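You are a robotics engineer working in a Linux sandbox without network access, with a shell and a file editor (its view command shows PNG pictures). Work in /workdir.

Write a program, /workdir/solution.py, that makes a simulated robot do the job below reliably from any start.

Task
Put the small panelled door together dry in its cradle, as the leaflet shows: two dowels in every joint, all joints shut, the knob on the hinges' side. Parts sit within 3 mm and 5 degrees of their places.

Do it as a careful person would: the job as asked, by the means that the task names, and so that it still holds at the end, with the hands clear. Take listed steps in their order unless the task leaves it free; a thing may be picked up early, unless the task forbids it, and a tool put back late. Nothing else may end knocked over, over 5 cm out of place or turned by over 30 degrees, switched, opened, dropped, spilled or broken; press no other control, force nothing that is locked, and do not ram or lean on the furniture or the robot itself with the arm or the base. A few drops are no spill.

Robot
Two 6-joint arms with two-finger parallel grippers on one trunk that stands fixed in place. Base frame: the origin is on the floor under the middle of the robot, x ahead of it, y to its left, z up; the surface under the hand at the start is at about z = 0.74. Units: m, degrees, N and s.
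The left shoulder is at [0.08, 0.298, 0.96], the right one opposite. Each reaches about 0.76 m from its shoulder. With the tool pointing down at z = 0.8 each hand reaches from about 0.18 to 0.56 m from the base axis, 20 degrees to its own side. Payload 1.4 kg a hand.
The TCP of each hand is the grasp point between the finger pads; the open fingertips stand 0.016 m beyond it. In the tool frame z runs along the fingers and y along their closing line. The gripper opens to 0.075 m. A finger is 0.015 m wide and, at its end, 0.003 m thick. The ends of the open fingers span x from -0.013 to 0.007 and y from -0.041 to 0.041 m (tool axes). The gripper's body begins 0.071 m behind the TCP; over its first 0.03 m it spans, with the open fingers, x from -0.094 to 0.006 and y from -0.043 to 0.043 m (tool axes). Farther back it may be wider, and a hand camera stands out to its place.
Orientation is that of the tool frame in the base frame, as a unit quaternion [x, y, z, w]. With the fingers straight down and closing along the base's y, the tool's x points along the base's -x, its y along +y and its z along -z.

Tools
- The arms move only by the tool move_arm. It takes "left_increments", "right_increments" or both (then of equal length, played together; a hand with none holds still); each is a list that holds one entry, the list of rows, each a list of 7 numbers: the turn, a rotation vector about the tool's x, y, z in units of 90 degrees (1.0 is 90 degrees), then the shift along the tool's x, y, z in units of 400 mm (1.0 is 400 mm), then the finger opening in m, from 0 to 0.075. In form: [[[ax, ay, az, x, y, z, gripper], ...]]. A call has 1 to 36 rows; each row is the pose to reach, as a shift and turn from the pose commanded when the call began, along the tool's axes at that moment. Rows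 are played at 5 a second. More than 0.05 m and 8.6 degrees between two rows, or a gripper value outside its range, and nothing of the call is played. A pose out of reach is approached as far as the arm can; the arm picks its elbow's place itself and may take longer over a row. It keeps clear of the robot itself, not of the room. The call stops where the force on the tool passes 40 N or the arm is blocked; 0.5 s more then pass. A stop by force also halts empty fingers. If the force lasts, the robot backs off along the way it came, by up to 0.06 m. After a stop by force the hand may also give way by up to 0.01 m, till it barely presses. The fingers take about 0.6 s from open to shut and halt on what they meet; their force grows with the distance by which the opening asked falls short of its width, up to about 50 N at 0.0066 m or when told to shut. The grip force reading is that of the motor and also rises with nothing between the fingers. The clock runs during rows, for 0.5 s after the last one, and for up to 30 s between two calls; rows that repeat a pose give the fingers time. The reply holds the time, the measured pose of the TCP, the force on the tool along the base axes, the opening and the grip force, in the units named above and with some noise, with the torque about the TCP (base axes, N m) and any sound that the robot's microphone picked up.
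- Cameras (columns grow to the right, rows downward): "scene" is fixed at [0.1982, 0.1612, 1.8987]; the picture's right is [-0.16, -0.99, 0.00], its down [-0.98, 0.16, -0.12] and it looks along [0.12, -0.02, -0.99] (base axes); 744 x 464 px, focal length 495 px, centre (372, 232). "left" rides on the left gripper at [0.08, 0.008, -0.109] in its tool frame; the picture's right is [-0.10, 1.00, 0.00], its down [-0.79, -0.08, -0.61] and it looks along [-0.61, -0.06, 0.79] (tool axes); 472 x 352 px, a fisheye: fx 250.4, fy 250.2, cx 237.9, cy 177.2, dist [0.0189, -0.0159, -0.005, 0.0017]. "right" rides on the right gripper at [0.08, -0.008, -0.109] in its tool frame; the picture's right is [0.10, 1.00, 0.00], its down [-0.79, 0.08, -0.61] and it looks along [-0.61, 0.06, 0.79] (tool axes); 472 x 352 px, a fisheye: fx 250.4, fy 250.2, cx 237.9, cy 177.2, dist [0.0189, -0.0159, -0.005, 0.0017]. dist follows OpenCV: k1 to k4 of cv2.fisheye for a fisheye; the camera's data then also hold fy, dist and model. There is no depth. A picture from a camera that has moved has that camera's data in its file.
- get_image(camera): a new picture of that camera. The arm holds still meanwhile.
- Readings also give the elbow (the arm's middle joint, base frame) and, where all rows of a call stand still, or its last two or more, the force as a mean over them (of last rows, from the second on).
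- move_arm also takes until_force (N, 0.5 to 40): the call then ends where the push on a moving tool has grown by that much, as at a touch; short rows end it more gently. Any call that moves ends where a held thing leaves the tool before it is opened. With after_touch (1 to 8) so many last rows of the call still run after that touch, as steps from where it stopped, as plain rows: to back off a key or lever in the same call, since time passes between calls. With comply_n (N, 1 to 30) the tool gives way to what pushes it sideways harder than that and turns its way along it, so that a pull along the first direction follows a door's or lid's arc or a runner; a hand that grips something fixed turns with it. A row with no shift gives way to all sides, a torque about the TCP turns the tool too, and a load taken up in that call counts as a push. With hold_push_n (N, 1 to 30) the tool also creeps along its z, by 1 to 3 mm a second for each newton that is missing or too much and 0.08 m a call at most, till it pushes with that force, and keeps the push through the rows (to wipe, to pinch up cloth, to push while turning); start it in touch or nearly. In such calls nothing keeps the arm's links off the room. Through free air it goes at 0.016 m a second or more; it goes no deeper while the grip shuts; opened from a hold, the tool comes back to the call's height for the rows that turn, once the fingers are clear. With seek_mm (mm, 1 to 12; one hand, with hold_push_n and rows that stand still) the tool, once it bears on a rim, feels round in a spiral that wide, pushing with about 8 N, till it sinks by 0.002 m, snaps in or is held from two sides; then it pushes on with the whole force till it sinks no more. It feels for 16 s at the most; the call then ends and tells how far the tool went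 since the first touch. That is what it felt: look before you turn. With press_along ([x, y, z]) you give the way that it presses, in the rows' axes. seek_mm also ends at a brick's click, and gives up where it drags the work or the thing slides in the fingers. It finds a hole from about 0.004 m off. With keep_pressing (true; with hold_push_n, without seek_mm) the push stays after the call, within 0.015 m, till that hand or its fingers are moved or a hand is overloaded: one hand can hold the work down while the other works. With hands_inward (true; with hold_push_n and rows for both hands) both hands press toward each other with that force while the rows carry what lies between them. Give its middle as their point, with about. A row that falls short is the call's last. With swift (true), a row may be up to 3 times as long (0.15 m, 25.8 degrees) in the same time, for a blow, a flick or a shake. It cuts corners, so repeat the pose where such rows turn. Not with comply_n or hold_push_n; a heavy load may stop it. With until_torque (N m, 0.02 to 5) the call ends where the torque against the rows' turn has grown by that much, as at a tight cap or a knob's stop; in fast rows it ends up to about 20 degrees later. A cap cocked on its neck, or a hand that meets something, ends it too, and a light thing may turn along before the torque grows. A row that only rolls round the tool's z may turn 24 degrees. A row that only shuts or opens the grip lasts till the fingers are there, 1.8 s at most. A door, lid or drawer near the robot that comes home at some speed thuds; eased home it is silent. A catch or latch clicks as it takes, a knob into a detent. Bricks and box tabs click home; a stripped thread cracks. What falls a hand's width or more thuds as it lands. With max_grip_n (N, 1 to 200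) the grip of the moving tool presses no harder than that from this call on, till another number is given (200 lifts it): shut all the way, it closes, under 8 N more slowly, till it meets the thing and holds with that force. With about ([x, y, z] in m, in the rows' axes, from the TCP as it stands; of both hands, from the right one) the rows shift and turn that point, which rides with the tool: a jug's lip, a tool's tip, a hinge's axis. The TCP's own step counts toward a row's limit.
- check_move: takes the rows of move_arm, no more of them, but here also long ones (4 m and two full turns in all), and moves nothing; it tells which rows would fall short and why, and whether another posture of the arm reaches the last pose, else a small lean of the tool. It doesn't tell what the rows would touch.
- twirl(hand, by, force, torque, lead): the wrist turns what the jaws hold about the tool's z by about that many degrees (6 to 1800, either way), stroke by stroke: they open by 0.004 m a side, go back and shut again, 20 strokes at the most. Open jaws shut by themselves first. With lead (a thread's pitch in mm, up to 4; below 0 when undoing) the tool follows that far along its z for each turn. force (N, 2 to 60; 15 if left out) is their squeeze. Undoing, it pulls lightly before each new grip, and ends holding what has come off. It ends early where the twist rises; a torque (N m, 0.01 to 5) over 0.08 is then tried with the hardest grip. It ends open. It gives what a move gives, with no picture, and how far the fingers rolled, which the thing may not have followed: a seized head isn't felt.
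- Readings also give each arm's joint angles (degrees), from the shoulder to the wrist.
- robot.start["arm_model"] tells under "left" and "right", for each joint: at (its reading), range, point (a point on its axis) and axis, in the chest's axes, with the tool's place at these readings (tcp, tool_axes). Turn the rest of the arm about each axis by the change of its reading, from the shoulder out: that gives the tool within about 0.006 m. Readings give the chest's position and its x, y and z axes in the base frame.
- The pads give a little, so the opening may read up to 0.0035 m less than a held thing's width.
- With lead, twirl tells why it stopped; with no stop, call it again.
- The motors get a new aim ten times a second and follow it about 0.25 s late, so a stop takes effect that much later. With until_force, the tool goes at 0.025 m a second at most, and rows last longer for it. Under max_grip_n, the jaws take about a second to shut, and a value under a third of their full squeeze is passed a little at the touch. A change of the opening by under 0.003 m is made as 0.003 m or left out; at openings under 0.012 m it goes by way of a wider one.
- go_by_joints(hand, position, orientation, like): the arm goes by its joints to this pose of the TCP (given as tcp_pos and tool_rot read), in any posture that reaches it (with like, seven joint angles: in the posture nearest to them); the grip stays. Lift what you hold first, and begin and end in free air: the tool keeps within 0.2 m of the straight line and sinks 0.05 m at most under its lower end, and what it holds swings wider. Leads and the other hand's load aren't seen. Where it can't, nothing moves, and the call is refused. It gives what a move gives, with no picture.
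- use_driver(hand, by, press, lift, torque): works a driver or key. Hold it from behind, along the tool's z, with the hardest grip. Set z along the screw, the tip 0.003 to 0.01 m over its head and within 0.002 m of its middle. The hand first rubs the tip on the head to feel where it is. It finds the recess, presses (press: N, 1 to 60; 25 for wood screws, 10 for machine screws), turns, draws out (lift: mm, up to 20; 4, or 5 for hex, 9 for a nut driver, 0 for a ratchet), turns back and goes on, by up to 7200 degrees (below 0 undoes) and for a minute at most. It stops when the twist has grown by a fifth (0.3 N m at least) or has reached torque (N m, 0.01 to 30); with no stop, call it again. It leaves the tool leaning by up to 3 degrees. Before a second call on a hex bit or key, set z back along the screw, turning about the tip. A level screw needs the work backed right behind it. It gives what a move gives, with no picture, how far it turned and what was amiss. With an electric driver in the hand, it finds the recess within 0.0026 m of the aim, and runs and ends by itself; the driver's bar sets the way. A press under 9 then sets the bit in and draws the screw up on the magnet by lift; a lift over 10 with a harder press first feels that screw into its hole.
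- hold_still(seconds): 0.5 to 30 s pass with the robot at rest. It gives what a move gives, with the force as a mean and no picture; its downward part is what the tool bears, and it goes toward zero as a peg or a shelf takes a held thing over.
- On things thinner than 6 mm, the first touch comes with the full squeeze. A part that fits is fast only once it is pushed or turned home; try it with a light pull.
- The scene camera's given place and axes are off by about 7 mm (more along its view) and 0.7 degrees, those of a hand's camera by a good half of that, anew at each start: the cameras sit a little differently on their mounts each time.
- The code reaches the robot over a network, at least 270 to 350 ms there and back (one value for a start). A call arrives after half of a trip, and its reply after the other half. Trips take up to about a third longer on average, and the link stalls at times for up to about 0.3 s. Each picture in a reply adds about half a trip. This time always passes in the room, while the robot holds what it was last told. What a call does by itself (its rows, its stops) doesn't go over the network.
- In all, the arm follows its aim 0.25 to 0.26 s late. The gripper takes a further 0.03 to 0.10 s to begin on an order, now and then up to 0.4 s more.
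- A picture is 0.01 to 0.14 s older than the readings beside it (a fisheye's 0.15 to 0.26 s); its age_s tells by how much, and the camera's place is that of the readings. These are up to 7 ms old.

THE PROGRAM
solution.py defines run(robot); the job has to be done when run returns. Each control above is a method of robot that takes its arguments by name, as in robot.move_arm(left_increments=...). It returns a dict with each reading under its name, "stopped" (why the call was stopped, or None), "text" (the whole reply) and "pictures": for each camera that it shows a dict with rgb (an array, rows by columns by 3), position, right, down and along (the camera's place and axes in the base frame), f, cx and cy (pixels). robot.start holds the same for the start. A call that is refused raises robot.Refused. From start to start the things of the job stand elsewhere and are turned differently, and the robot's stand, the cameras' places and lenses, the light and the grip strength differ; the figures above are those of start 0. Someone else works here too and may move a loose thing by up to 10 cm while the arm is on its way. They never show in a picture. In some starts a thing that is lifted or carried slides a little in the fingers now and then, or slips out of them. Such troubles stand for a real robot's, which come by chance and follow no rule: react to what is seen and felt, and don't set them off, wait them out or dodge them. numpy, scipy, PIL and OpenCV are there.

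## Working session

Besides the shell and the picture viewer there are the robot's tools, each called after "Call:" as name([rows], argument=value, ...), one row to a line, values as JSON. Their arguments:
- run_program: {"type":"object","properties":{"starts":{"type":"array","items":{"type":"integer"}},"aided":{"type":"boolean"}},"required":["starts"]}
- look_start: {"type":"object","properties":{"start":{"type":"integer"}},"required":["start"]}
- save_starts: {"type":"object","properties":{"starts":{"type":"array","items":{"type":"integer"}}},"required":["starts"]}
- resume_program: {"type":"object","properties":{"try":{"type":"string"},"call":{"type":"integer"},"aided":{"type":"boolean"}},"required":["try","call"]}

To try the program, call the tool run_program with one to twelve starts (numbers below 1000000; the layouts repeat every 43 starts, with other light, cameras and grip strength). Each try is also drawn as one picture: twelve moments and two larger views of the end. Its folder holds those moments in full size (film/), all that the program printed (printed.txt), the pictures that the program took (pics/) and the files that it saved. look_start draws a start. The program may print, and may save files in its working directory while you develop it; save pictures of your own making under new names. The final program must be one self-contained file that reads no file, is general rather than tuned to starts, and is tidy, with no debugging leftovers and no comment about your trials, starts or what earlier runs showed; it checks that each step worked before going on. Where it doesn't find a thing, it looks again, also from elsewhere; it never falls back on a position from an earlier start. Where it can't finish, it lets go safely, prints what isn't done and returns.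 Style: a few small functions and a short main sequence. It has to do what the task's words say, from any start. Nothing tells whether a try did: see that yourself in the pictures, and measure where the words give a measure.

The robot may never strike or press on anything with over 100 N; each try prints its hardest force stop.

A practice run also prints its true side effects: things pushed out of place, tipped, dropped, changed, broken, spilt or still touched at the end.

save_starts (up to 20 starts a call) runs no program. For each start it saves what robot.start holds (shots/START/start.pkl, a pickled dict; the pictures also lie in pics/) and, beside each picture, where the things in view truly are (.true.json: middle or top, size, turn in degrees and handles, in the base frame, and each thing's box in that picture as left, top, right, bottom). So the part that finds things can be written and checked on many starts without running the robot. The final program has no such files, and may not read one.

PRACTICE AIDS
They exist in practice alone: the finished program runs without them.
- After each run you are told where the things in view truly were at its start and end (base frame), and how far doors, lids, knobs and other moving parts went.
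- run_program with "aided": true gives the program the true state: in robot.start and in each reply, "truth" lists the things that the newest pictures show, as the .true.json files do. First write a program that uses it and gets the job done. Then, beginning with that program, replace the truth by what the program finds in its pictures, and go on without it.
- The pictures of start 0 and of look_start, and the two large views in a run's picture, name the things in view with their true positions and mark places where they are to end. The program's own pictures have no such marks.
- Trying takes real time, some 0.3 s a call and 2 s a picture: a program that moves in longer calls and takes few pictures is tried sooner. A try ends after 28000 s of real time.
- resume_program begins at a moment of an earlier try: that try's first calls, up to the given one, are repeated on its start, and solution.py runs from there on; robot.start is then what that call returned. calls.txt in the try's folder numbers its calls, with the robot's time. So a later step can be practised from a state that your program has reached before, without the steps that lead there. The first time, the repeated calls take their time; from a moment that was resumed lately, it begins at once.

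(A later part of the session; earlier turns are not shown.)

```bash
cd /workdir; cat src/a_geom.py src/b_see.py
```

```text
"""Puts the small panelled door together in its cradle.

All places are kept in the bench frame: origin on the table under the middle of the cradle, y along the
cradle, z up. Things are found and followed by fitting their edges to the pictures.
"""
from dataclasses import dataclass
from functools import cached_property, lru_cache
from itertools import product

import cv2
import numpy as np
from scipy import ndimage
from scipy.optimize import least_squares
from scipy.spatial import ConvexHull
from scipy.spatial.transform import Rotation

MM = 0.001
DEG = np.pi / 180
UP = np.array([0.0, 0.0, 1.0])


class Trouble(Exception):
    """A step did not work."""


# ---------------------------------------------------------------- poses

def rx(a):
    c, s = np.cos(a), np.sin(a)
    return np.array([[1, 0, 0], [0, c, -s], [0, s, c]])


def ry(a):
    c, s = np.cos(a), np.sin(a)
    return np.array([[c, 0, s], [0, 1, 0], [-s, 0, c]])


def rz(a):
    c, s = np.cos(a), np.sin(a)
    return np.array([[c, -s, 0], [s, c, 0], [0, 0, 1]])


def pose(R=np.eye(3), p=(0, 0, 0)):
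    T = np.eye(4)
    T[:3, :3], T[:3, 3] = R, p
    return T


def inv(T):
    return pose(T[:3, :3].T, -T[:3, :3].T @ T[:3, 3])


def twist(x):
    """The pose for a shift and a rotation vector."""
    return pose(cv2.Rodrigues(np.array(x[3:], float))[0], x[:3])


def untwist(T):
    return np.r_[T[:3, 3], Rotation.from_matrix(T[:3, :3]).as_rotvec()]


def offset(A, B):
    """Shift and rotation vector that lead from A to B, in the outer axes."""
    return untwist(pose(B[:3, :3] @ A[:3, :3].T, B[:3, 3] - A[:3, 3]))


def shifted(T, d):
    return pose(T[:3, :3], T[:3, 3] + d)


def carry(T, points):
    return np.asarray(points) @ T[:3, :3].T + T[:3, 3]


def length(v):
    return np.linalg.norm(v, axis=-1)


def pointing(yaw, pitch, roll=0.0):
    """Tool axes: fingers down, leaning by pitch towards the heading yaw."""
    return rz(yaw) @ ry(-pitch) @ rx(roll) @ np.diag([-1.0, 1.0, -1.0])


# ---------------------------------------------------------------- an arm, from its foot

JOINT_LOW = np.array([-148, -88, -70, -178, -88, -118]) * DEG
JOINT_HIGH = np.array([148, 118, 85, -2, 88, 118]) * DEG
WRIST_TO_TCP = np.array([0.044, 0, 0.1663])


def links(q):
    """The tool's pose, a point on each joint's axis, and these axes."""
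    turret = rz(q[0])
    shoulder = turret @ [0.02, 0, 0]
    elbow = shoulder + turret @ ry(q[1]) @ [0, 0, 0.264]
    wrist = elbow + turret @ ry(q[1] + q[2]) @ [0.245, 0, 0.06]
    pitched = turret @ ry(q[1] + q[2] + q[3])
    centre = wrist + pitched @ [0, 0, -0.074]
    R = pitched @ rx(q[4]) @ rz(q[5]) @ pointing(0, 0)
    return (pose(R, centre + R @ WRIST_TO_TCP), np.array([0 * UP, shoulder, elbow, wrist, centre, centre]),
            np.array([UP, turret[:, 1], turret[:, 1], turret[:, 1], pitched[:, 0], -R[:, 2]]))


def forward(q):
    return links(q)[0]


def jacobian(q):
    T, points, axes = links(q)
    return np.vstack([np.cross(axes, T[:3, 3] - points).T, axes.T])


def inverse(T):
    """Joint angles for a tool pose; the elbow is straight where the pose is too far."""
    centre = T[:3, 3] - T[:3, :3] @ WRIST_TO_TCP
    turn = np.arctan2(centre[1], centre[0])
    M = rz(-turn) @ T[:3, :3] @ pointing(0, 0)
    pitch = np.arctan2(M[0, 2], M[2, 2])
    out = np.hypot(*centre[:2]) - 0.02 + 0.074 * np.sin(pitch)
    high = centre[2] + 0.074 * np.cos(pitch)
    upper, lower = 0.264, np.hypot(0.245, 0.06)
    bend = np.arccos(np.clip((out ** 2 + high ** 2 - upper ** 2 - lower ** 2) / (2 * upper * lower), -1, 1))
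    shoulder = np.arctan2(out, high) - np.arctan2(lower * np.sin(bend), upper + lower * np.cos(bend))
    elbow = bend - np.arctan2(0.245, 0.06)
    return np.array([turn, shoulder, elbow, pitch - shoulder - elbow,
                     np.arcsin(np.clip(-M[1, 2], -1, 1)), np.arctan2(M[1, 0], M[1, 1])])


def room(q):
    """The least angle that any joint has left."""
    return min((q - JOINT_LOW).min(), (JOINT_HIGH - q).min())


def weight_torques(q):
    """About what each joint bears of the arm's own weight."""
    T, points, axes = links(q)
    centres = np.vstack([(points[1:5] + points[2:6]) / 2, carry(T, [-0.035, 0, -0.095])])
    weights = np.outer([14.4, 9.6, 4.6, 3.9, 7.4], -UP)
    return np.array([np.cross(centres - points[j], weights)[max(j - 1, 0):].sum(0) @ axes[j] for j in range(6)])


# ---------------------------------------------------------------- shapes, given in mm

def line(a, b, step=4):
    """Samples of a straight edge: rows of point and direction."""
    a, span = np.array(a, float), np.subtract(b, a)
    n = max(1, round(length(span) / step))
    return np.c_[(a + span * (np.arange(n)[:, None] + 0.5) / n) * MM, np.tile(span / length(span), (n, 1))]


def chain(points, step=4):
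    return np.vstack([line(a, b, step) for a, b in zip(points, points[1:])])


def rectangle(x0, x1, y0, y1, z, step=4):
    return chain([(x0, y0, z), (x1, y0, z), (x1, y1, z), (x0, y1, z), (x0, y0, z)], step)


def ring(x, y, z, radius, n=14):
    a = (np.arange(n) + 0.5) * 2 * np.pi / n
    return np.c_[np.c_[x + radius * np.cos(a), y + radius * np.sin(a), z + 0 * a] * MM, -np.sin(a), np.cos(a), 0 * a]


def box_edges(x0, x1, y0, y1, z0, z1, step=4):
    posts = [line((x, y, z0), (x, y, z1), step) for x in (x0, x1) for y in (y0, y1)]
    return np.vstack([rectangle(x0, x1, y0, y1, z0, step), rectangle(x0, x1, y0, y1, z1, step), *posts])


def hull(points):
    """A convex solid as twelve planes."""
    return np.resize(np.unique(ConvexHull(np.array(points) * MM).equations.round(6), axis=0), (12, 4))


def box(x0, x1, y0, y1, z0, z1):
    return hull(list(product((x0, x1), (y0, y1), (z0, z1))))


def rod(x, y, radius, z0, z1):
    return hull([(x + radius * np.cos(a), y + radius * np.sin(a), z)
                 for a in np.arange(10) * np.pi / 5 for z in (z0, z1)])


def distance(solids, points):
    """How far each point lies from the nearest solid at least; below zero inside."""
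    return (solids[..., :3] @ points.T + solids[..., 3:]).max(1).min(0)


def hidden(eye, points, solids, grown):
    """Which points lie behind the solids when these are grown by so much?"""
    out = np.zeros(len(points), bool)
    for planes in solids:
        rate = planes[:, :3] @ (points - eye).T
        rate[rate == 0] = 1e-12
        meets = (grown - planes[:, :3] @ eye - planes[:, 3])[:, None] / rate
        out |= np.where(rate < 0, meets, 0).max(0).clip(0) < np.where(rate < 0, 1, meets).min(0).clip(None, 1)
    return out


class Shape:
    """Convex solids, the edges that show in pictures, and points that outline it for clearances."""

    def __init__(self, boxes, edges=None, solids=(), outline=()):
        self.solids = np.array([box(*b) for b in boxes] + list(solids))
        self.edges = np.vstack(edges or [box_edges(*b) for b in boxes])
        self.points = np.vstack([box_edges(*b, step=5) for b in boxes] + list(outline))[:, :3]


HOLES = [joint + side for joint in (-125, 0, 125) for side in (-11, 11)]
RACK_HOLES = [(19.7 + x, -325.3 + y) for x in (-22.5, 22.5) for y in range(-90, 91, 36)]
STILE_TOP, RAIL_TOP = 45, 155


def bench_shape():
    """The cradle with the hinge stile, the dowel rack and the table's rim."""
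    boxes = [(-12, 12, -150, 150, 0, STILE_TOP), (-23, 63.2, -435.3, -215.5, 0, 22)]
    edges = [rectangle(-12, 12, -150, 150, STILE_TOP, 6), rectangle(-23, 63.2, -435.3, -215.5, 22, 7),
             rectangle(-255, 415.5, -605.5, 602, 0, 20)]
    edges += [ring(0, y, STILE_TOP, 5.1) for y in HOLES] + [ring(x, y, 22, 5.4, 8) for x, y in RACK_HOLES]
    for s in (-1, 1):
        boxes += [(-40, 40, s * 151, s * 170, 0, 28.2), (s * 28.2, s * 40, -170, 170, 0, 6)]
        edges += [rectangle(-3, 3, s * 19.2, s * 106, STILE_TOP, 7)]
        edges += [line((-40, s * 170, z), (40, s * 170, z), 6) for z in (0, 28.2)]
        for t, (near, far) in product((-1, 1), ((33.1, 57), (126.3, 170))):
            boxes += [(t * 13, t * 40, s * near, s * far, 0, 28.2)]
            top = [(13, near), (40, near), (40, far)] + [(13, far)] * (far < 170)
            edges += [chain([(t * x, s * y, 28.2) for x, y in top], 6)]
            edges += [line((t * 40, s * y, 6), (t * 40, s * y, 28.2), 6) for y in (near, far)]
        edges += [line((s * x, a, 6), (s * x, a + 66, 6), 7) for x in (28.2, 40) for a in (-125, -33, 59)]
    return Shape(boxes, edges)


def rail_shape(grooves):
    edges = [box_edges(-12, 12, -25, 25, -55, 55, 3)] + [ring(0, y, z, 5.1) for y in (-11, 11) for z in (-55, 55)]
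    for s, z in product(grooves, (-55, 55)):
        edges += [chain([(-3, s * 25, z), (-3, s * 19, z), (3, s * 19, z), (3, s * 25, z)], 2),
                  line((np.sign(z) * 3, s * 25, -55), (np.sign(z) * 3, s * 25, 55))]
    return Shape([(-12, 12, -25, 25, -55, 55)], edges)


SHAPES = {
    'bench': bench_shape(),
    'dowel': Shape([], [ring(0, 0, z, 4.5, 12) for z in (-20, 20)], [rod(0, 0, 5.1, -20, 20)],
                   [ring(0, 0, z, 5, 8) for z in range(-20, 21, 5)]),
    'end rail': rail_shape([1]),
    'middle rail': rail_shape([-1, 1]),
    'panel': Shape([(-2.5, 2.5, -43, 43, -60, 60)]),
    'knob stile': Shape([(-12, 12, -150, 150, -22.5, 22.5), (-34, -12, -11, 11, -11, 11)],
                        [box_edges(-12, 12, -150, 150, -22.5, 22.5, 5)]),
    'stand': Shape([(-25, 25, -115, 115, 0, 20)]),
    'leaflet and tin': Shape([(285, 375, 450, 540, 0, 120)], None,
                             [hull([(x, y, z) for x, z in ((170, 0), (300, 300), (430, 300), (430, 0))
                                    for y in (-600, -50)])]),
}

FINGER_BACK = [(13.5, 3.0), (6.5, 4.3), (-7.5, 6.9), (-12.5, 8.1), (-17.5, 10.0), (-27.5, 14.0), (-47.5, 22.6)]


@lru_cache(None)
def gripper_shape(opening):
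    """The gripper with its camera at an opening given in mm."""
    solids, outline, edges = [], [], []
    for s in (-1, 1):
        def section(z, thick):
            return [(x, s * (opening / 2 + y), z) for x, y in ((6.7, 0), (6.7, thick), (z - 18, thick), (z - 18, 0))]
        for a, b in (((16, 3), (-12, 8)), ((-12, 8), (-52, 25)), ((-52, 25), (-71, 26))):
            solids += [hull(section(*a) + section(*b))]
            outline += [line(p, q) for p, q in zip(section(*a), section(*b))]
        outline += [chain(section(16, 3) + section(16, 3)[:1], 3)]
        edges += [chain([(6.5, s * (opening / 2 + y), z) for z, y in FINGER_BACK], 2),
                  line((-11.3, s * opening / 2, 5), (-31.4, s * (opening / 2 + 1.2), -14), 2),
                  line((6.5, s * (opening / 2 + 1), 15.5), (6.5, s * (opening / 2 + 2), 15.5), 0.15)]
    boxes = [(-94, 7, -45, 45, -101, -66), (-90, 0, -45, 45, -210, -101), (0, 65, -15, 15, -150, -118),
             (65, 108, -25, 25, -145, -100)]
    shape = Shape([], edges, solids + [box(*b) for b in boxes], outline + [box_edges(*b, step=9) for b in boxes])
    shape.seen = shape.solids[:-2]
    return shape


@dataclass(eq=False)
class Thing:
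    kind: str
    T: np.ndarray
    opening: int = 0

    @property
    def shape(self):
        return gripper_shape(self.opening) if self.kind == 'gripper' else SHAPES[self.kind]

    @property
    def at(self):
        return self.T[:3, 3]

    def solids(self):
        return self.shape.solids @ inv(self.T)

    def points(self):
        return carry(self.T, self.shape.points)

    def edges(self, eye):
        """Its edge samples that face an eye, in its own frame."""
        edges, eye = self.shape.edges, carry(inv(self.T), eye)
        if self.kind == 'gripper':
            return edges
        if self.kind == 'dowel':
            x, y = 5 * eye[:2] / max(length(eye[:2]), 1e-9)
            edges = np.vstack([edges] + [line((s * y, -s * x, -18), (s * y, -s * x, 18), 2.5) for s in (-1, 1)])
        return edges[~hidden(eye, edges[:, :3], self.shape.solids, -0.7 * MM)]


# ---------------------------------------------------------------- pictures

class View:
    """A picture with its camera's pose T, and the gripper that shows in it."""

    def __init__(self, picture, T, gripper=None):
        self.rgb, self.T, self.gripper = np.asarray(picture['rgb']), T, gripper
        self.focal = np.array([picture['f'], picture.get('fy', picture['f'])])
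        self.centre = np.array([picture['cx'], picture['cy']])
        self.fisheye = picture.get('dist')

    @property
    def eye(self):
        return self.T[:3, 3]

    def move(self, T):
        """Gives the camera another pose; its gripper goes with it."""
        if self.gripper:
            self.gripper.T = T @ inv(self.T) @ self.gripper.T
        self.T = T

    @cached_property
    def tones(self):
        """Brightness and red minus blue, in linear light."""
        light = cv2.GaussianBlur((self.rgb.astype(np.float32) / 255 + 0.02) ** 2, (0, 0), 0.6)
        return np.dstack([light.mean(-1), 1.3 * (light[..., 0] - light[..., 2])])

    @cached_property
    def warmth(self):
        """Below zero on the blue table, above on wood."""
        colour = cv2.GaussianBlur(self.rgb.astype(np.float32), (0, 0), 0.7) + 6
        return np.log(colour[..., 0] / colour[..., 2])

    def project(self, points, T=None):
        T = self.T if T is None else T
        local = (points - T[:3, 3]) @ T[:3, :3]
        if self.fisheye is None:
            return local[..., :2] / local[..., 2:] * self.focal + self.centre
        off_axis = np.maximum(np.hypot(local[..., 0], local[..., 1]), 1e-9)
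        angle = np.minimum(np.arctan2(off_axis, local[..., 2]), 1.5)
        radius = angle * np.polyval([*self.fisheye[::-1], 1], angle ** 2)
        return local[..., :2] * (radius / off_axis)[..., None] * self.focal + self.centre

    def shows(self, uv):
        inside = np.all((uv > 4) & (uv < np.array(self.rgb.shape[1::-1]) - 5), axis=-1)
        return inside if self.fisheye is None else inside & (length(uv - self.centre) < 255)

    def blockers(self, things):
        solids = [t.solids() for t in things]
        if self.gripper:
            solids.append(self.gripper.shape.seen @ inv(self.gripper.T))
        return np.concatenate(solids or [np.zeros((0, 12, 4))])

    def open_edges(self, thing, others):
        """The thing's edge samples that this view can see."""
        edges = thing.edges(self.eye)
        edges = edges[self.shows(self.project(carry(thing.T, edges[:, :3])))]
        if thing.kind == 'gripper' or not len(edges):
            return edges
        points = carry(thing.T, edges[:, :3])
        points += (self.eye - points) * (2.5 * MM / length(self.eye - points))[:, None]
        return edges[~hidden(self.eye, points, self.blockers([t for t in others if t is not thing]), 0.8 * MM)]

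    def find_edges(self, points, directions, reach):
        """Per edge sample: pixels that it moves across per metre, pixels to the edge found, and its strength."""
        uv = self.project(points)
        rates = np.stack([self.project(points + 1e-4 * axis) - uv for axis in np.eye(3)], -1) / 1e-4
        along = (rates @ directions[..., None])[..., 0]
        along /= length(along)[:, None] + 1e-9
        across, steps = along[:, ::-1] * [1, -1], np.arange(-reach - 1, reach + 1.01, 0.5)
        strip = uv[:, None] + steps[:, None] * across[:, None]
        profile = sum(sample(self.tones, strip + k * along[:, None], cv2.INTER_CUBIC) for k in (-1, 0, 1)) / 3
        slope = 4 * length(profile[:, 2:] - profile[:, :-2]) / profile[..., 0].mean(1)[:, None].clip(1e-3) ** 0.75
        before, here, after, steps = slope[:, :-2], slope[:, 1:-1], slope[:, 2:], steps[2:-2]
        peaks = here * ((here >= before) & (here > after))
        best = np.arange(len(uv)), (np.minimum(peaks, 1 + 0.2 * peaks) * np.exp(-1.5 * (steps / reach) ** 2)).argmax(1)
        fine = (before - after)[best] / np.minimum((before - 2 * here + after)[best], -1e-6)
        return (across[:, None] @ rates)[:, 0], steps[best[1]] + 0.25 * fine.clip(-1, 1), peaks[best]


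def sample(image, uv, how=cv2.INTER_LINEAR):
    if not uv.size:
        return np.zeros(uv.shape[:-1] + image.shape[2:])
    rows = np.resize(uv.astype(np.float32), (uv.size // 1024 + 1, 512, 2))
    found = cv2.remap(image, rows, None, how, borderMode=cv2.BORDER_REPLICATE)
    return found.reshape(-1, *image.shape[2:])[:uv.size // 2].reshape(uv.shape[:-1] + image.shape[2:])


@dataclass
class Fit:
    T: np.ndarray
    information: np.ndarray
    support: float
    samples: int


def spread(*sigmas):
    """Standard deviations of a pose, from three in mm and three in degrees."""
    return np.maximum(np.array(sigmas, float), 1e-3) * ([MM] * 3 + [DEG] * 3)


def align(thing, views, others, sigma, pivot=None, reaches=(4, 3, 2, 1.5)):
    """Fits a thing's edges to the views. It may move by about sigma in the axes of the pivot."""
    pivot = thing.T if pivot is None else pivot
    seen = [(view, edges) for view in views if len(edges := view.open_edges(thing, others))]
    x, T = np.zeros(6), thing.T
    if not seen:
        return Fit(T, np.zeros((6, 6)), 0.0, 0)
    for reach in reaches:
        found = []
        for view, edges in seen:
            points = carry(T, edges[:, :3])
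            rates, gap, strength = view.find_edges(points, edges[:, 3:] @ T[:3, :3].T, reach)
            turning = np.cross(points - carry(pivot, x[:3]), rates)
            found.append(np.c_[rates @ pivot[:3, :3], turning @ pivot[:3, :3], gap, strength])
        found = np.vstack(found)
        J, gap, trust = found[:, :6], found[:, 6], np.clip(2 * found[:, 7] - 0.4, 0, 1)
        step = np.zeros(6)
        for width in (0.8, 0.5, 0.3, 0.25):
            weight = 4 * trust / (1 + ((gap - J @ step) / (width * reach)) ** 2) ** 2
            information = J.T @ (weight[:, None] * J)
            step = np.linalg.solve(information + np.diag(sigma ** -2.0), J.T @ (weight * gap) - x / sigma ** 2)
        x += step
        T = pivot @ twist(x) @ inv(pivot) @ thing.T
    return Fit(T, information, np.mean(trust * (abs(gap - J @ step) < 0.6)), len(gap))


BENCH = Thing('bench', np.eye(4))


def locate(view, others, sigma, reaches=(4, 3, 2, 1.5)):
    """Corrects a view's pose by the edges of the bench."""
    fit = align(BENCH, [view], others, sigma, view.T, reaches)
    view.move(inv(fit.T) @ view.T)
    return fit


def bench_pattern():
    """Points on the cradle and the rack (+1) and on the table just beside them (-1)."""
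    wood = [rectangle(-8, 8, -145, 145, STILE_TOP, 15), rectangle(-18, 58, -430, -220, 22, 15)]
    wood += [rectangle(-35, 35, s * 131, s * 165, 28, 12) for s in (-1, 1)]
    table = [rectangle(-50, 50, -180, 180, 14, 15), rectangle(-33, 73, -445, -205, 12, 15)]
    wood, table = np.vstack(wood)[:, :3], np.vstack(table)[:, :3]
    return np.vstack([wood, table]), np.r_[np.ones(len(wood)) / len(wood), -np.ones(len(table)) / len(table)]


def best_pose(view, poses):
    """Of these camera poses, the one that lays the bench's pattern best on the picture."""
    points, signs = bench_pattern()
    if view.gripper:
        free = ~hidden(view.eye, points, view.blockers([]), 0)
        points, signs = points[free], signs[free]
    wood = cv2.GaussianBlur(np.clip(4 * view.warmth, -1, 1), (0, 0), 1.5)
    uv = np.array([view.project(points, T) for T in poses])
    return poses[np.argmax((sample(wood, uv) * view.shows(uv)) @ signs)]


def camera_pose(picture):
    axes = np.array([picture['right'], picture['down'], picture['along']]).T
    return pose(Rotation.from_matrix(axes).as_matrix(), picture['position'])


def find_bench(picture, table_height=0.74):
    """The bench's pose in the base frame, roughly, and the scene picture as a located view."""
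    given = camera_pose(picture)
    view = View(picture, given)

    def seen_from(places):
        return [inv(pose(rz(a), (x, y, table_height))) @ given for x, y, a in places]
    places = product(np.arange(0.28, 0.68, 0.012), np.arange(-0.25, 0.35, 0.012), np.arange(-12, 13, 3) * DEG)
    x, y, _, _, _, a = untwist(given @ inv(best_pose(view, seen_from(places))))
    near = np.arange(-4, 5)
    view.T = best_pose(view, seen_from(product(x + 3 * MM * near, y + 3 * MM * near, a + 0.7 * DEG * near)))
    bench = given @ inv(view.T)
    if locate(view, [], spread(20, 20, 20, 1, 1, 1), (5, 4, 3, 2, 1.5)).support < 0.4:
        raise Trouble('the cradle is not to be seen')
    return bench, view
```

```bash
cd /workdir; cat src/c_hand.py src/d_survey.py exp/dev.py lib.py
```

```text
# ---------------------------------------------------------------- a hand

# The model of an arm: foot (6), joint zeros (6), bending per N m (6), play (6), camera on its mount (6).
MODEL_GUESS = np.r_[np.zeros(12), np.array([0.05, 0.03, 0.06, 0.55, 0.55, 0.35, -0.12, 0, 0, 0, -0.03, 0]) * DEG, np.zeros(6)]
MODEL_SPREAD = np.r_[spread(20, 20, 3, 0.3, 0.3, 2), np.array([0.01, 2, 2, 2, 3, 1]) * DEG,
                     np.array([0.001, 0.05, 0.08, 0.3, 0.3, 0.1, 0.05, 0.02, 0.02, 0.03, 0.06, 0.06]) * DEG,
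                     spread(4, 4, 9, 0.5, 0.5, 0.5)]
JOINT_SCATTER = np.array([0.06, 0.03, 0.04, 0.07, 0.12, 0.15]) * DEG
PLAY = 0.14 * DEG
STIFFNESS = np.array([80, 80, 80, 10, 10, 10])


class Hand:
    """An arm with its gripper and camera. Its readings are turned into true poses by a model fitted to pictures."""

    def __init__(self, robot, side):
        self.robot, self.side, self.sign = robot, side, 1 if side == 'left' else -1
        self.stand = self.foot = pose(p=(0.06, 0.3 * self.sign, 0.96))
        self.mount = pose(rz(self.sign * 5.65 * DEG)) @ pose(ry(-37.75 * DEG) @ rz(90 * DEG), (0.0804, 0, -0.1094))
        self.model, self.trim, self.sightings, self.finger_fits = MODEL_GUESS, np.zeros(6), [], []
        self.opening, self.lag, self.q = 0.075, np.zeros(6), None
        self.read(robot.start)
        self.aim = self.q

    def read(self, reply):
        R = Rotation.from_quat(reply[f'{self.side}_tool_rot']).as_matrix()
        self.stands_at(pose(R, reply[f'{self.side}_tcp_pos']))
        self.reply, self.gap = reply, reply[f'{self.side}_opening']
        self.force = np.array(reply.get(f'{self.side}_mean force', reply[f'{self.side}_wrist_force']))

    def stands_at(self, reading):
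        q = inverse(inv(self.foot) @ reading)
        if self.q is not None:
            self.lag = np.clip(self.lag + (q - self.q) / PLAY * (abs(q - self.q) > 0.1 * DEG), -1, 1)
        self.q = q

    @staticmethod
    def bend(model, torques, lag):
        """True joint angles less the read ones."""
        return model[6:12] + model[12:18] * torques + model[18:24] * lag

    @property
    def base(self):
        return self.stand @ twist(self.model[:6])

    @property
    def camera(self):
        return self.mount @ twist(self.model[24:])

    def tool_at(self, q):
        return self.base @ forward(q + self.bend(self.model, weight_torques(q), self.lag) + self.trim)

    @property
    def tool(self):
        return self.tool_at(self.q)

    def joints_for(self, T):
        """The readings at which the tool truly has this pose."""
        q = inverse(inv(self.base) @ T)
        return q - self.bend(self.model, weight_torques(q), self.lag) - self.trim

    def gripper(self, T=None, opening=None):
        opening = self.gap if opening is None else opening
        return Thing('gripper', self.tool if T is None else T, round(opening / MM))

    def play_rows(self, joints, **options):
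        """Moves through these joint angles, one row each."""
        for first in range(0, len(joints), 36):
            back = inv(forward(self.aim))
            rows = [untwist(back @ forward(q)) for q in joints[first:first + 36]]
            rows = [[*map(float, row[3:] / (90 * DEG)), *map(float, row[:3] / 0.4), self.opening] for row in rows]
            self.read(self.robot.move_arm(**{f'{self.side}_increments': [rows]}, **options))
            self.aim = joints[first:first + 36][-1]
            if self.reply['stopped']:
                self.aim = self.q
                raise Trouble(f"the {self.side} arm was stopped: {self.reply['stopped']}")

    def travel(self, waypoints, step=0.04, rest=1):
        """Moves by the joints through the waypoints, in rows of at most step that ease in and out."""
        path = [self.aim]
        for q in waypoints:
            path += list(np.linspace(path[-1], q, 5)[1:])
        poses = [forward(q) for q in path]
        moves = np.array([offset(a, b) for a, b in zip(poses, poses[1:])])
        need = np.r_[0, np.cumsum(np.maximum(length(moves[:, :3]) / step, length(moves[:, 3:]) / (8 * DEG)) + 1e-6)]
        share = np.linspace(0, 1, int(1.3 * need[-1]) + 2)[1:]
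        share -= 0.29 * np.sin(2 * np.pi * share) / (2 * np.pi)
        joints = np.array([np.interp(share * need[-1], need, column) for column in np.array(path).T]).T
        self.play_rows(list(joints) + [path[-1]] * rest)

    def overhead(self, goal, height):
        """Waypoints by the joints to the goal, lifted where the gripper would dip below a height."""
        path = []
        for q in np.linspace(self.aim, goal, 9)[1:-1]:
            T = self.tool_at(q)
            dip = height - self.gripper(T, 0.075).points()[:, 2].min()
            path.append(self.joints_for(shifted(T, dip * UP)) if dip > 0 else q)
        return path + [goal]

    def go_by_joints(self, q):
        T = self.foot @ forward(q)
        self.read(self.robot.go_by_joints(hand=self.side, position=T[:3, 3].tolist(),
                                          orientation=Rotation.from_matrix(T[:3, :3]).as_quat().tolist()))
        self.aim = q

    def parked(self):
        return inverse(pose(pointing(self.sign * 60 * DEG, 0), (0.08, 0.19 * self.sign, 0.04)))

    def set_opening(self, opening, **options):
        self.opening = float(opening)
        self.play_rows([self.aim] * 2, **options)

    def picture(self):
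        picture = self.robot.get_image(camera=self.side)['pictures'][self.side]
        self.stands_at(camera_pose(picture) @ inv(self.mount))
        view = View(picture, self.tool @ self.camera, self.gripper())
        view.q, view.torques, view.lag = self.q, weight_torques(self.q), self.lag
        return view

    def expect(self, view):
        """Gives a view the pose that the model tells."""
        view.gripper.T = self.base @ forward(view.q + self.bend(self.model, view.torques, view.lag))
        view.T = view.gripper.T @ self.camera

    def fit_fingers(self, view):
        """Notes where the fingers show, which tells how the camera sits on its mount."""
        self.expect(view)
        fingers = Thing('gripper', view.gripper.T, view.gripper.opening)
        if not self.finger_fits:
            edges = fingers.shape.edges
            rim = 1.5 * MM * np.outer(np.sign(edges[:, 1] * edges[:, 0]), (0, 1, 0))
            outside, inside = (carry(fingers.T, edges[:, :3] + side * rim) for side in (1, -1))
            light = cv2.GaussianBlur(np.log(view.rgb.max(-1).astype(np.float32) + 10), (0, 0), 1)
            shifts = product(range(-12, 13, 2), range(-12, 13, 2), range(-27, 28, 3))
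            poses = [view.T @ pose(p=np.array(shift) * MM) for shift in shifts]
            lit = [sample(light, np.array([view.project(p, T) for T in poses])).mean(1) for p in (outside, inside)]
            fingers.T = view.T @ inv(poses[np.argmax(lit[0] - lit[1])]) @ fingers.T
        fit = align(fingers, [view], [], spread(5, 5, 9, 0.4, 0.4, 0.4), view.T)
        if fit.support > 0.65:
            self.finger_fits.append((inv(fit.T) @ view.T, np.linalg.cholesky(fit.information / 4 + np.eye(6)).T))

    def sight(self, view, others, doubt):
        """Looks for the bench in a view whose pose may be off by so many degrees, and keeps it for the model."""
        self.expect(view)
        if doubt > 1:
            turns = product(*[np.arange(-doubt, doubt + 0.01, 0.7) * DEG] * 3)
            view.move(best_pose(view, [view.T @ twist([0, 0, 0, *turn]) for turn in turns]))
        fit = locate(view, others, spread(*[2.5 * doubt] * 3, *[0.5 * doubt] * 3), (3 + doubt, 2 + doubt, 4, 3, 2, 1.5))
        if fit.support < 0.72 or fit.samples < 100 * doubt ** 0.6:
            return self.expect(view)
        rates = np.kron(np.eye(2), self.base[:3, :3]) @ jacobian(view.q)
        rates[:3] += np.cross(rates[3:].T, view.eye - view.gripper.at).T
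        rates = np.kron(np.eye(2), view.T[:3, :3].T) @ rates * JOINT_SCATTER
        scatter = 2 * np.linalg.inv(fit.information + np.eye(6)) + rates @ rates.T
        self.sightings.append((view.q, view.torques, view.lag, view.T, np.linalg.inv(np.linalg.cholesky(scatter))))

    def refit(self):
        def misfit(model):
            base, camera = self.stand @ twist(model[:6]), self.mount @ twist(model[24:])
            parts = [weight @ untwist(inv(T) @ base @ forward(q + self.bend(model, torques, lag)) @ camera)
                     for q, torques, lag, T, weight in self.sightings]
            parts += [weight @ untwist(inv(T) @ camera) for T, weight in self.finger_fits]
            parts = [part / (1 + part @ part / 20) ** 0.25 for part in parts]
            return np.concatenate([*parts, (model - MODEL_GUESS) / MODEL_SPREAD])
        self.model = least_squares(misfit, self.model, x_scale=MODEL_SPREAD, max_nfev=15).x
        self.trim = np.zeros(6)

    def calibrate(self, views):
        """Fits the model to where the fingers and the bench show in these views."""
        for view in views:
            self.fit_fingers(view)
            if len(self.finger_fits) == 1:
                self.refit()
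        for doubt in (8, 3, 1):
            self.refit()
            self.sightings = []
            for view in views:
                self.sight(view, [], doubt)
            log(self.side, doubt, len(self.sightings), len(self.finger_fits))  # DEV
        self.refit()
        if len(self.sightings) < 4 or not self.finger_fits:
            raise Trouble(f'the {self.side} camera does not show the cradle well enough')

# ---------------------------------------------------------------- the survey

# Where each hand looks from: a point on the bench, and the tool's yaw, pitch and roll in degrees.
LOOKOUTS = {
    'left': [((0, 0), (-25, -10, 0)), ((0, -60), (-90, -5, 0)), ((0, 30), (-85, -15, 25)), ((-90, 60), (-50, -15, -12)),
             ((0, 20), (70, -25, 0)), ((60, 200), (0, 5, 10)), ((150, 120), (-35, 20, 0)),
             ((-60, 300), (-70, -15, -10)), ((-100, 330), (10, -25, 0)), ((120, 430), (20, 20, 0)),
             ((100, 300), (85, -10, -30)), ((-80, 470), (75, 0, 0))],
    'right': [((0, -160), (20, -10, 0)), ((0, -60), (90, -5, 0)), ((20, -60), (85, -20, -25)),
              ((-90, -150), (45, -15, 12)), ((0, -330), (80, -20, -20)), ((150, -120), (35, 20, 0)),
              ((80, -280), (0, 5, -10)), ((-80, -380), (-15, -25, 0)), ((80, -480), (-25, 15, 0)),
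              ((30, -330), (-80, -20, 20)), ((-100, -470), (-75, 0, 0))],
}


def lookout(hand, target, angles, height=0.18):
    """Joint angles that aim the camera at a point of the bench from high up, or as near to that as the arm gets."""
    R = pointing(*np.array(angles) * DEG)
    sight = R @ (-0.5, 0, 0.866)
    eye = np.array([*target, 0]) * MM + sight * (height + 0.12) / sight[2]
    place = eye - R @ hand.mount[:3, 3]
    place[2] = max(place[2], height - (gripper_shape(75).points @ R[2]).min())
    outward = (place - hand.base[:3, 3]) * (1, 1, 0)
    for back in sorted(np.arange(-0.2, 0.4, 0.01), key=abs):
        q = hand.joints_for(pose(R, place - back * outward / length(outward)))
        if room(q) > 4 * DEG and length(forward(q)[:2, 3]) > 0.15:
            return q
    return None


def tour(hand):
    views = []
    for k, (target, angles) in enumerate(LOOKOUTS[hand.side]):
        q = lookout(hand, target, angles)
        if q is None:
            log('no lookout', k)  # DEV
            continue
        hand.opening = 0.075 if k in (0, 3, 7) else 0.02
        hand.travel(hand.overhead(q, 0.165), rest=2)
        views.append(hand.picture())
    hand.travel(hand.overhead(hand.parked(), 0.165))
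    return views



# ---------------------------------------------------------------- development harness
import pickle, time, sys, traceback
LOG = open('log.txt', 'w')
def log(*a):
    print(*a, file=LOG, flush=True)
UNIT = np.array([MM] * 3 + [DEG] * 3)
np.set_printoptions(precision=2, suppress=True, linewidth=200)

class Recorder:
    def __init__(self, robot):
        self.robot, self.calls = robot, []
        self.start, self.Refused = robot.start, robot.Refused
    def __getattr__(self, name):
        def call(**kw):
            reply = getattr(self.robot, name)(**kw)
            self.calls.append((name, kw, reply))
            return reply
        return call

def restore(robot, path):
    S = pickle.load(open(path, 'rb'))
    hands = []
    for d in S['hands']:
        h = Hand.__new__(Hand); h.__dict__.update(d); h.robot = robot; hands.append(h)
    return S, hands

def line_to(h, T, step=0.004, rest=1, **opt):
    A = h.tool_at(h.aim)
    d = offset(A, T)
    n = int(max(length(d[:3]) / step, length(d[3:]) / (2 * DEG))) + 1
    qs = [h.joints_for(pose(twist(d * k / n)[:3, :3] @ A[:3, :3], A[:3, 3] + d[:3] * k / n)) for k in range(1, n + 1)]
    h.play_rows(qs + [qs[-1]] * rest, **opt)

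def nudge(h, d, n=1, rest=1, **opt):
    line_to(h, shifted(h.tool_at(h.aim), np.array(d, float)), step=length(d) / n + 1e-9, rest=rest, **opt)

def settle(h, T, tol=0.4 * MM, tries=6):
    for k in range(tries):
        e = offset(h.tool, T)
        log('  settle', e / UNIT)
        if length(e[:3]) < tol:
            break
        h.play_rows([h.aim + 0.8 * (h.joints_for(T) - h.q)] * 2)

def show(h, what=''):
    log(what, 'tool', offset(pose(pointing(0, 25 * DEG)), h.tool) / UNIT, 'aim-tool', (h.tool_at(h.aim) - h.tool)[:3, 3] / MM, 'F', h.force, 'gap %.1f' % (h.gap / MM),
        h.reply[h.side + '_grasp_force'], h.reply['stopped'])

def save_state(hands, **more):
    pickle.dump(dict(hands=[{k: v for k, v in h.__dict__.items() if k not in ('robot', 'reply')} for h in hands], **more), open('state.pkl', 'wb'))
def view_dict(v):
    return dict(rgb=v.rgb, T=v.T, focal=v.focal, centre=v.centre, fisheye=v.fisheye, gripper=v.gripper and (v.gripper.T, v.gripper.opening))

STIFF = np.array([80, 80, 80, 10, 10, 10.])
def lean(h, q, point, force):
    """joint offsets that push with this force at this point (bench frame)"""
    R = h.base[:3, :3]
    T = h.tool_at(q)
    return jacobian(q).T @ np.r_[R.T @ force, R.T @ np.cross(point - T[:3, 3], force)] / STIFF
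def ramp(h, q, n=2, rest=3, **opt):
    d = offset(forward(h.aim), forward(q))
    n = max(n, int(length(d[:3]) / 0.02) + 1, int(length(d[3:]) / (4 * DEG)) + 1)
    h.play_rows(list(np.linspace(h.aim, q, n + 1)[1:]) + [q] * rest, **opt)
import glob,pickle,json,sys,time
for f in sorted(glob.glob('/workdir/src/[a-w]_*.py')): exec(compile(open(f).read(),f,'exec'))
np.set_printoptions(precision=2,suppress=True,linewidth=180)
def save(name,ims,cols=2,s=1.0):
    ims=[cv2.resize(i,None,fx=s,fy=s,interpolation=cv2.INTER_CUBIC if s>=1 else cv2.INTER_AREA) for i in ims]
    H=max(i.shape[0] for i in ims); W=max(i.shape[1] for i in ims)
    ims=[cv2.copyMakeBorder(i,0,H-i.shape[0],0,W-i.shape[1],0) for i in ims]
    while len(ims)%cols: ims.append(ims[0]*0)
    cv2.imwrite('/workdir/v/'+name+'.png',np.vstack([np.hstack(ims[i:i+cols]) for i in range(0,len(ims),cols)])[...,::-1])
def mkview(d):
    v=View.__new__(View); v.__dict__=dict(d); v.gripper=d['gripper'] and Thing('gripper',*d['gripper']); return v
def overlay(v,things,s=2,col=(255,0,0),others=None):
    im=cv2.resize(v.rgb,None,fx=s,fy=s,interpolation=cv2.INTER_CUBIC)
    for t in things:
        e=v.open_edges(t,[o for o in (others or things) if o.kind!='gripper'])
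        for u in v.project(carry(t.T,e[:,:3])): cv2.circle(im,tuple((((u+.5)*s-.5)*16).astype(int)),10,col,-1,shift=4)
    return im
UNIT=np.array([MM]*3+[DEG]*3)
def log(*a): print(*a)
```

```bash
cd /workdir; cat t_cal.py t_z.py exp/collect.py cr.py; cat exp/e8.py exp/e9.py; ls runs runs/019_start18 | head -80
```

```text
from lib import *
def load(run):
    start,calls=pickle.load(open(f'runs/{run}/raw.pkl','rb'))
    class Rb: pass
    rb=Rb(); rb.start=start
    hands={s:Hand(rb,s) for s in ('left','right')}; views={'left':[],'right':[]}
    for name,kw,reply in calls:
        if name=='get_image':
            c=kw['camera']
            if c=='scene':
                bench,scene=find_bench(reply['pictures'][c])
                for h in hands.values(): h.stand=inv(bench)@h.foot
            else:
                rb.get_image=lambda camera: reply
                views[c].append(hands[c].picture())
        else:
            hands[kw.get('hand') or ('left' if 'left_increments' in kw else 'right')].read(reply)
    return hands,views,scene,bench
if __name__=='__main__':
  for run in sys.argv[1:]:
    hands,views,scene,bench=load(run); t=time.time()
    for s,h in hands.items():
        h.calibrate(views[s])
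        r=np.array([untwist(inv(T)@h.base@forward(q+h.bend(h.model,tq,lag))@h.camera@inv(h.mount))-0*w[0] for q,tq,lag,T,w in [(q,tq,lag,T@inv(h.mount),w) for q,tq,lag,T,w in h.sightings]])/UNIT
        chi=[length(w@untwist(inv(T)@h.base@forward(q+h.bend(h.model,tq,lag))@h.camera))**2 for q,tq,lag,T,w in h.sightings]
        print(run,s,'foot',h.model[:6]/UNIT,'rms',np.sqrt((r**2).mean(0)),'chi',np.round(chi),'%.0fs'%(time.time()-t))
    pickle.dump(dict(views=[dict(rgb=v.rgb,T=v.T,focal=v.focal,centre=v.centre,fisheye=v.fisheye,gripper=v.gripper and (v.gripper.T,v.gripper.opening)) for v in [scene]+views['left']+views['right']],
        hands=[{k:v for k,v in h.__dict__.items() if k not in('robot','reply')} for h in hands.values()],bench=bench),open(f'runs/{run}/cal.pkl','wb'))
from lib import *
for st in (0,23,31):
    S=pickle.load(open(f'runs/019_start{st}/cal.pkl','rb')); V=[mkview(d) for d in S['views']]
    given=camera_pose(pickle.load(open(f'runs/019_start{st}/raw.pkl','rb'))[1][2][2]['pictures']['scene'])
    B=given@inv(V[0].T); print(untwist(B)/UNIT)
    th=[t for t in json.load(open(f'shots/{st}/pics/000_scene.true.json'))['things'] if t['name']=='fluted dowel' and t['centre'][2]==.76]
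    off={0:(495,220)}.get(st)
    if off is None:
        best=max(((np.mean([sample(v.warmth,v.project(np.array([np.array(t['centre'])-(x,y,.74) for t in th]))).mean() for v in V[1:]]),x,y) for x in np.arange(-.03,.03,.002)+B[0,3] for y in np.arange(-.03,.03,.002)+B[1,3]))
        off=np.array(best[1:])*1000
    print(off)
    for t in th:
        c=np.array(t['centre'])-(off[0]/1000,off[1]/1000,.74); d=Thing('dowel',pose(p=c))
        f=align(d,V[1:],[BENCH],spread(5,5,5,0,0,0)); print(c*1000,(f.T[:3,3]-c)*1000,round(f.support,2))

def run(robot):
    robot = Recorder(robot)
    try:
        hands = [Hand(robot, side) for side in ('left', 'right')]
        for hand in hands:
            hand.go_by_joints(hand.parked())
        bench, scene = find_bench(robot.get_image(camera='scene')['pictures']['scene'])
        views = [scene]
        for hand in hands:
            hand.stand = inv(bench) @ hand.foot
            views += tour(hand)
            log(hand.side, hand.model / np.r_[UNIT, [DEG] * 18, UNIT])
        save_state(hands, views=[view_dict(v) for v in views], bench=bench)
    finally:
        pickle.dump((robot.start, robot.calls), open('raw.pkl', 'wb'))
import sys,cv2,numpy as np
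# cr.py x0 y0 x1 y1 scale cols files... -> v/m.png
x0,y0,x1,y1=map(int,sys.argv[1:5]); s=float(sys.argv[5]); cols=int(sys.argv[6])
ims=[]
for f in sys.argv[7:]:
    i=cv2.resize(cv2.imread(f)[y0:y1,x0:x1],None,fx=s,fy=s,interpolation=cv2.INTER_CUBIC)
    cv2.putText(i,f.split('/')[-1][:-4],(2,12),0,.45,(0,255,255),1); ims.append(i)
while len(ims)%cols: ims.append(ims[0]*0)
cv2.imwrite('/workdir/v/m.png',np.vstack([np.hstack(ims[i:i+cols]) for i in range(0,len(ims),cols)]))

def run(robot):
    S, (L, R) = restore(robot, '/workdir/runs/012_start0/state.pkl')
    L.read(robot.hold_still(seconds=0.5)); show(L)
    nudge(L, -0.016 * UP, 16, rest=3); show(L)
    T0 = L.tool
    T0[:3, :3] = pointing(0, 25 * DEG)
    try:
      for k, f in enumerate([2, 3, 4, 5, 6, 7, 8, 9, 10, 11, 12, 13, 14, 15, 16, 18, 20, 22, 24, 26, 28, 30]):
        goal = T0.copy(); goal[2, 3] = L.tool[2, 3] - 0.001
        q = L.joints_for(goal)
        ramp(L, q + lean(L, q, np.array([0, .011, .045]), -f * UP)); show(L, f)
        log('          ', L.reply['left_mean force'], L.reply['left_torque'])
        if k % 3 == 0: 
            v = L.picture()
            fit = locate(v, [], spread(4, 4, 4, 1, 1, 1), (8, 6, 4, 3, 2, 1.5)); log('     locate', fit.support, offset(T0, v.gripper.T)[3:] / DEG, v.gripper.at / MM)
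    except Trouble as e:
        log(e, L.reply['text'])
    L.picture()

def turned(T, point, rv):
    return pose(p=point) @ twist(np.r_[0, 0, 0, rv]) @ pose(p=-np.array(point)) @ T

def run(robot):
    S, (L, R) = restore(robot, '/workdir/runs/012_start0/state.pkl')
    L.read(robot.hold_still(seconds=0.5)); show(L)
    nudge(L, -0.016 * UP, 16, rest=3); show(L)
    T0 = L.tool
    T0[:3, :3] = pointing(0, 25 * DEG)
    P = np.array([0, .011, .045])
    try:
      for k, f in enumerate([4, 4, 6, 6, 6, 8, 8, 8, 8, 10, 10, 10]):
        goal = T0.copy(); goal[2, 3] = L.tool[2, 3] - 0.001
        def cmd(a):
            q = L.joints_for(turned(goal, P, a * DEG * UP))
            return q + lean(L, q, P, -f * UP)
        ramp(L, cmd(0), rest=0)
        L.play_rows([cmd(a) for a in (3, 6, 3, 0, -3, -6, -3, 0, 0, 0)]); show(L, f)
        if L.tool[2, 3] < 0.065: break
      L.picture()
      for f in (4, 0, -2, -4, -6, -8, -10, -12, -14, -16, -18, -20, -22):
        goal = T0.copy(); goal[2, 3] = L.tool[2, 3]
        q = L.joints_for(goal)
        ramp(L, q + lean(L, q, P, -f * UP)); show(L, f)
        if L.tool[2, 3] > 0.078: break
    except Trouble as e:
        log(e, L.reply['text'])
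    L.picture()
runs:
002_start1
005_start0
006_start0
006_start43
007_start0
008_start0
009_start0
009_start2
010_start0
011_start0
012_start0
013_start0
014_start0
015_start0
016_start0
017_start0
018_start0
019_start0
019_start12
019_start16
019_start18
019_start2
019_start21
019_start23
019_start26
019_start3
019_start31
019_start32
019_start42

runs/019_start18:
calls.txt
film
film.png
log.txt
pics
printed.txt
raw.pkl
solution.py
state.pkl
```

View /workdir/start0/pics/000_scene.png

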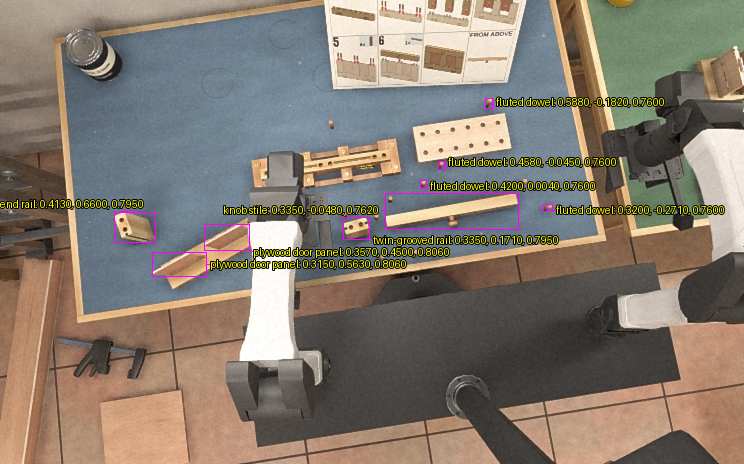

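```bash
cd /workdir; export OMP_NUM_THREADS=1; ls runs/019_start18/pics | grep png | tr '\n' ' '; python3 cr.py 0 0 472 352 0.75 4 $(ls runs/019_start18/pics/*right.png | head -12); cat runs/019_start18/log.txt | head -20
```

```text
000_left.png 000_right.png 000_scene.png 003_scene.png 006_left.png 008_left.png 011_left.png 013_left.png 016_left.png 018_left.png 021_left.png 024_left.png 027_left.png 029_left.png 032_left.png 036_right.png 039_right.png 041_right.png 044_right.png 046_right.png 049_right.png 051_right.png 054_right.png 056_right.png 059_right.png 061_right.png left bench 0.89 448 [-5.68 -3.74  4.89 -3.52 -0.68  2.25]
left bench 0.90 425 [-0.49  1.09 -0.38  0.45  0.11 -0.01]
left bench 0.86 363 [-0.01  1.71 -0.39  0.73 -0.39  0.04]
left bench 0.92 36 [-0.77 -0.15 -0.29 -0.12 -0.05 -0.08]
left bench 0.92 489 [ 1.94  1.89 -0.36  0.22 -0.13  0.08]
left bench 0.84 544 [ 0.99 -0.21  0.53 -0.14 -0.32 -0.11]
left bench 0.69 739 [-1.56  0.59  0.32 -0.28  0.16  0.13]
left bench 0.88 50 [ 0.11  0.27  0.76 -0.12  0.06  0.04]
no lookout 8
left bench 0.94 275 [-0.2  -1.62  1.99 -0.15 -0.27 -0.17]
left bench 0.74 125 [-0.38  0.88 -0.31  0.08  0.06  0.1 ]
left bench 0.96 48 [-0.06 -0.38 -1.34  0.06 -0.04 -0.02]
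left [-13.44  -4.33   0.75   0.02  -0.53   0.01   0.     0.31  -0.48  -3.13   0.23  -2.52   0.05   0.02   0.06   0.44   0.71   0.35  -0.13  -0.    -0.01  -0.01  -0.04  -0.     0.07   1.96   2.45   0.35
   0.31   0.03]
right bench 0.18 421 [ 7.58 -8.81 -6.3  -2.12  0.65  7.81]
right bench 0.80 369 [-2.15  3.87 -2.25  0.49 -0.26 -2.75]
right bench 0.74 353 [-2.11  1.4   2.76  0.9   0.51 -0.09]
right bench 0.12 199 [-13.     1.32   6.14  -2.58  -1.69  -2.64]
right bench 0.23 258 [ 0.63 13.33  8.85 -0.96  0.52  0.58]
right bench 0.66 708 [ 0.62 -1.55  0.42 -0.35  0.19  0.15]
```

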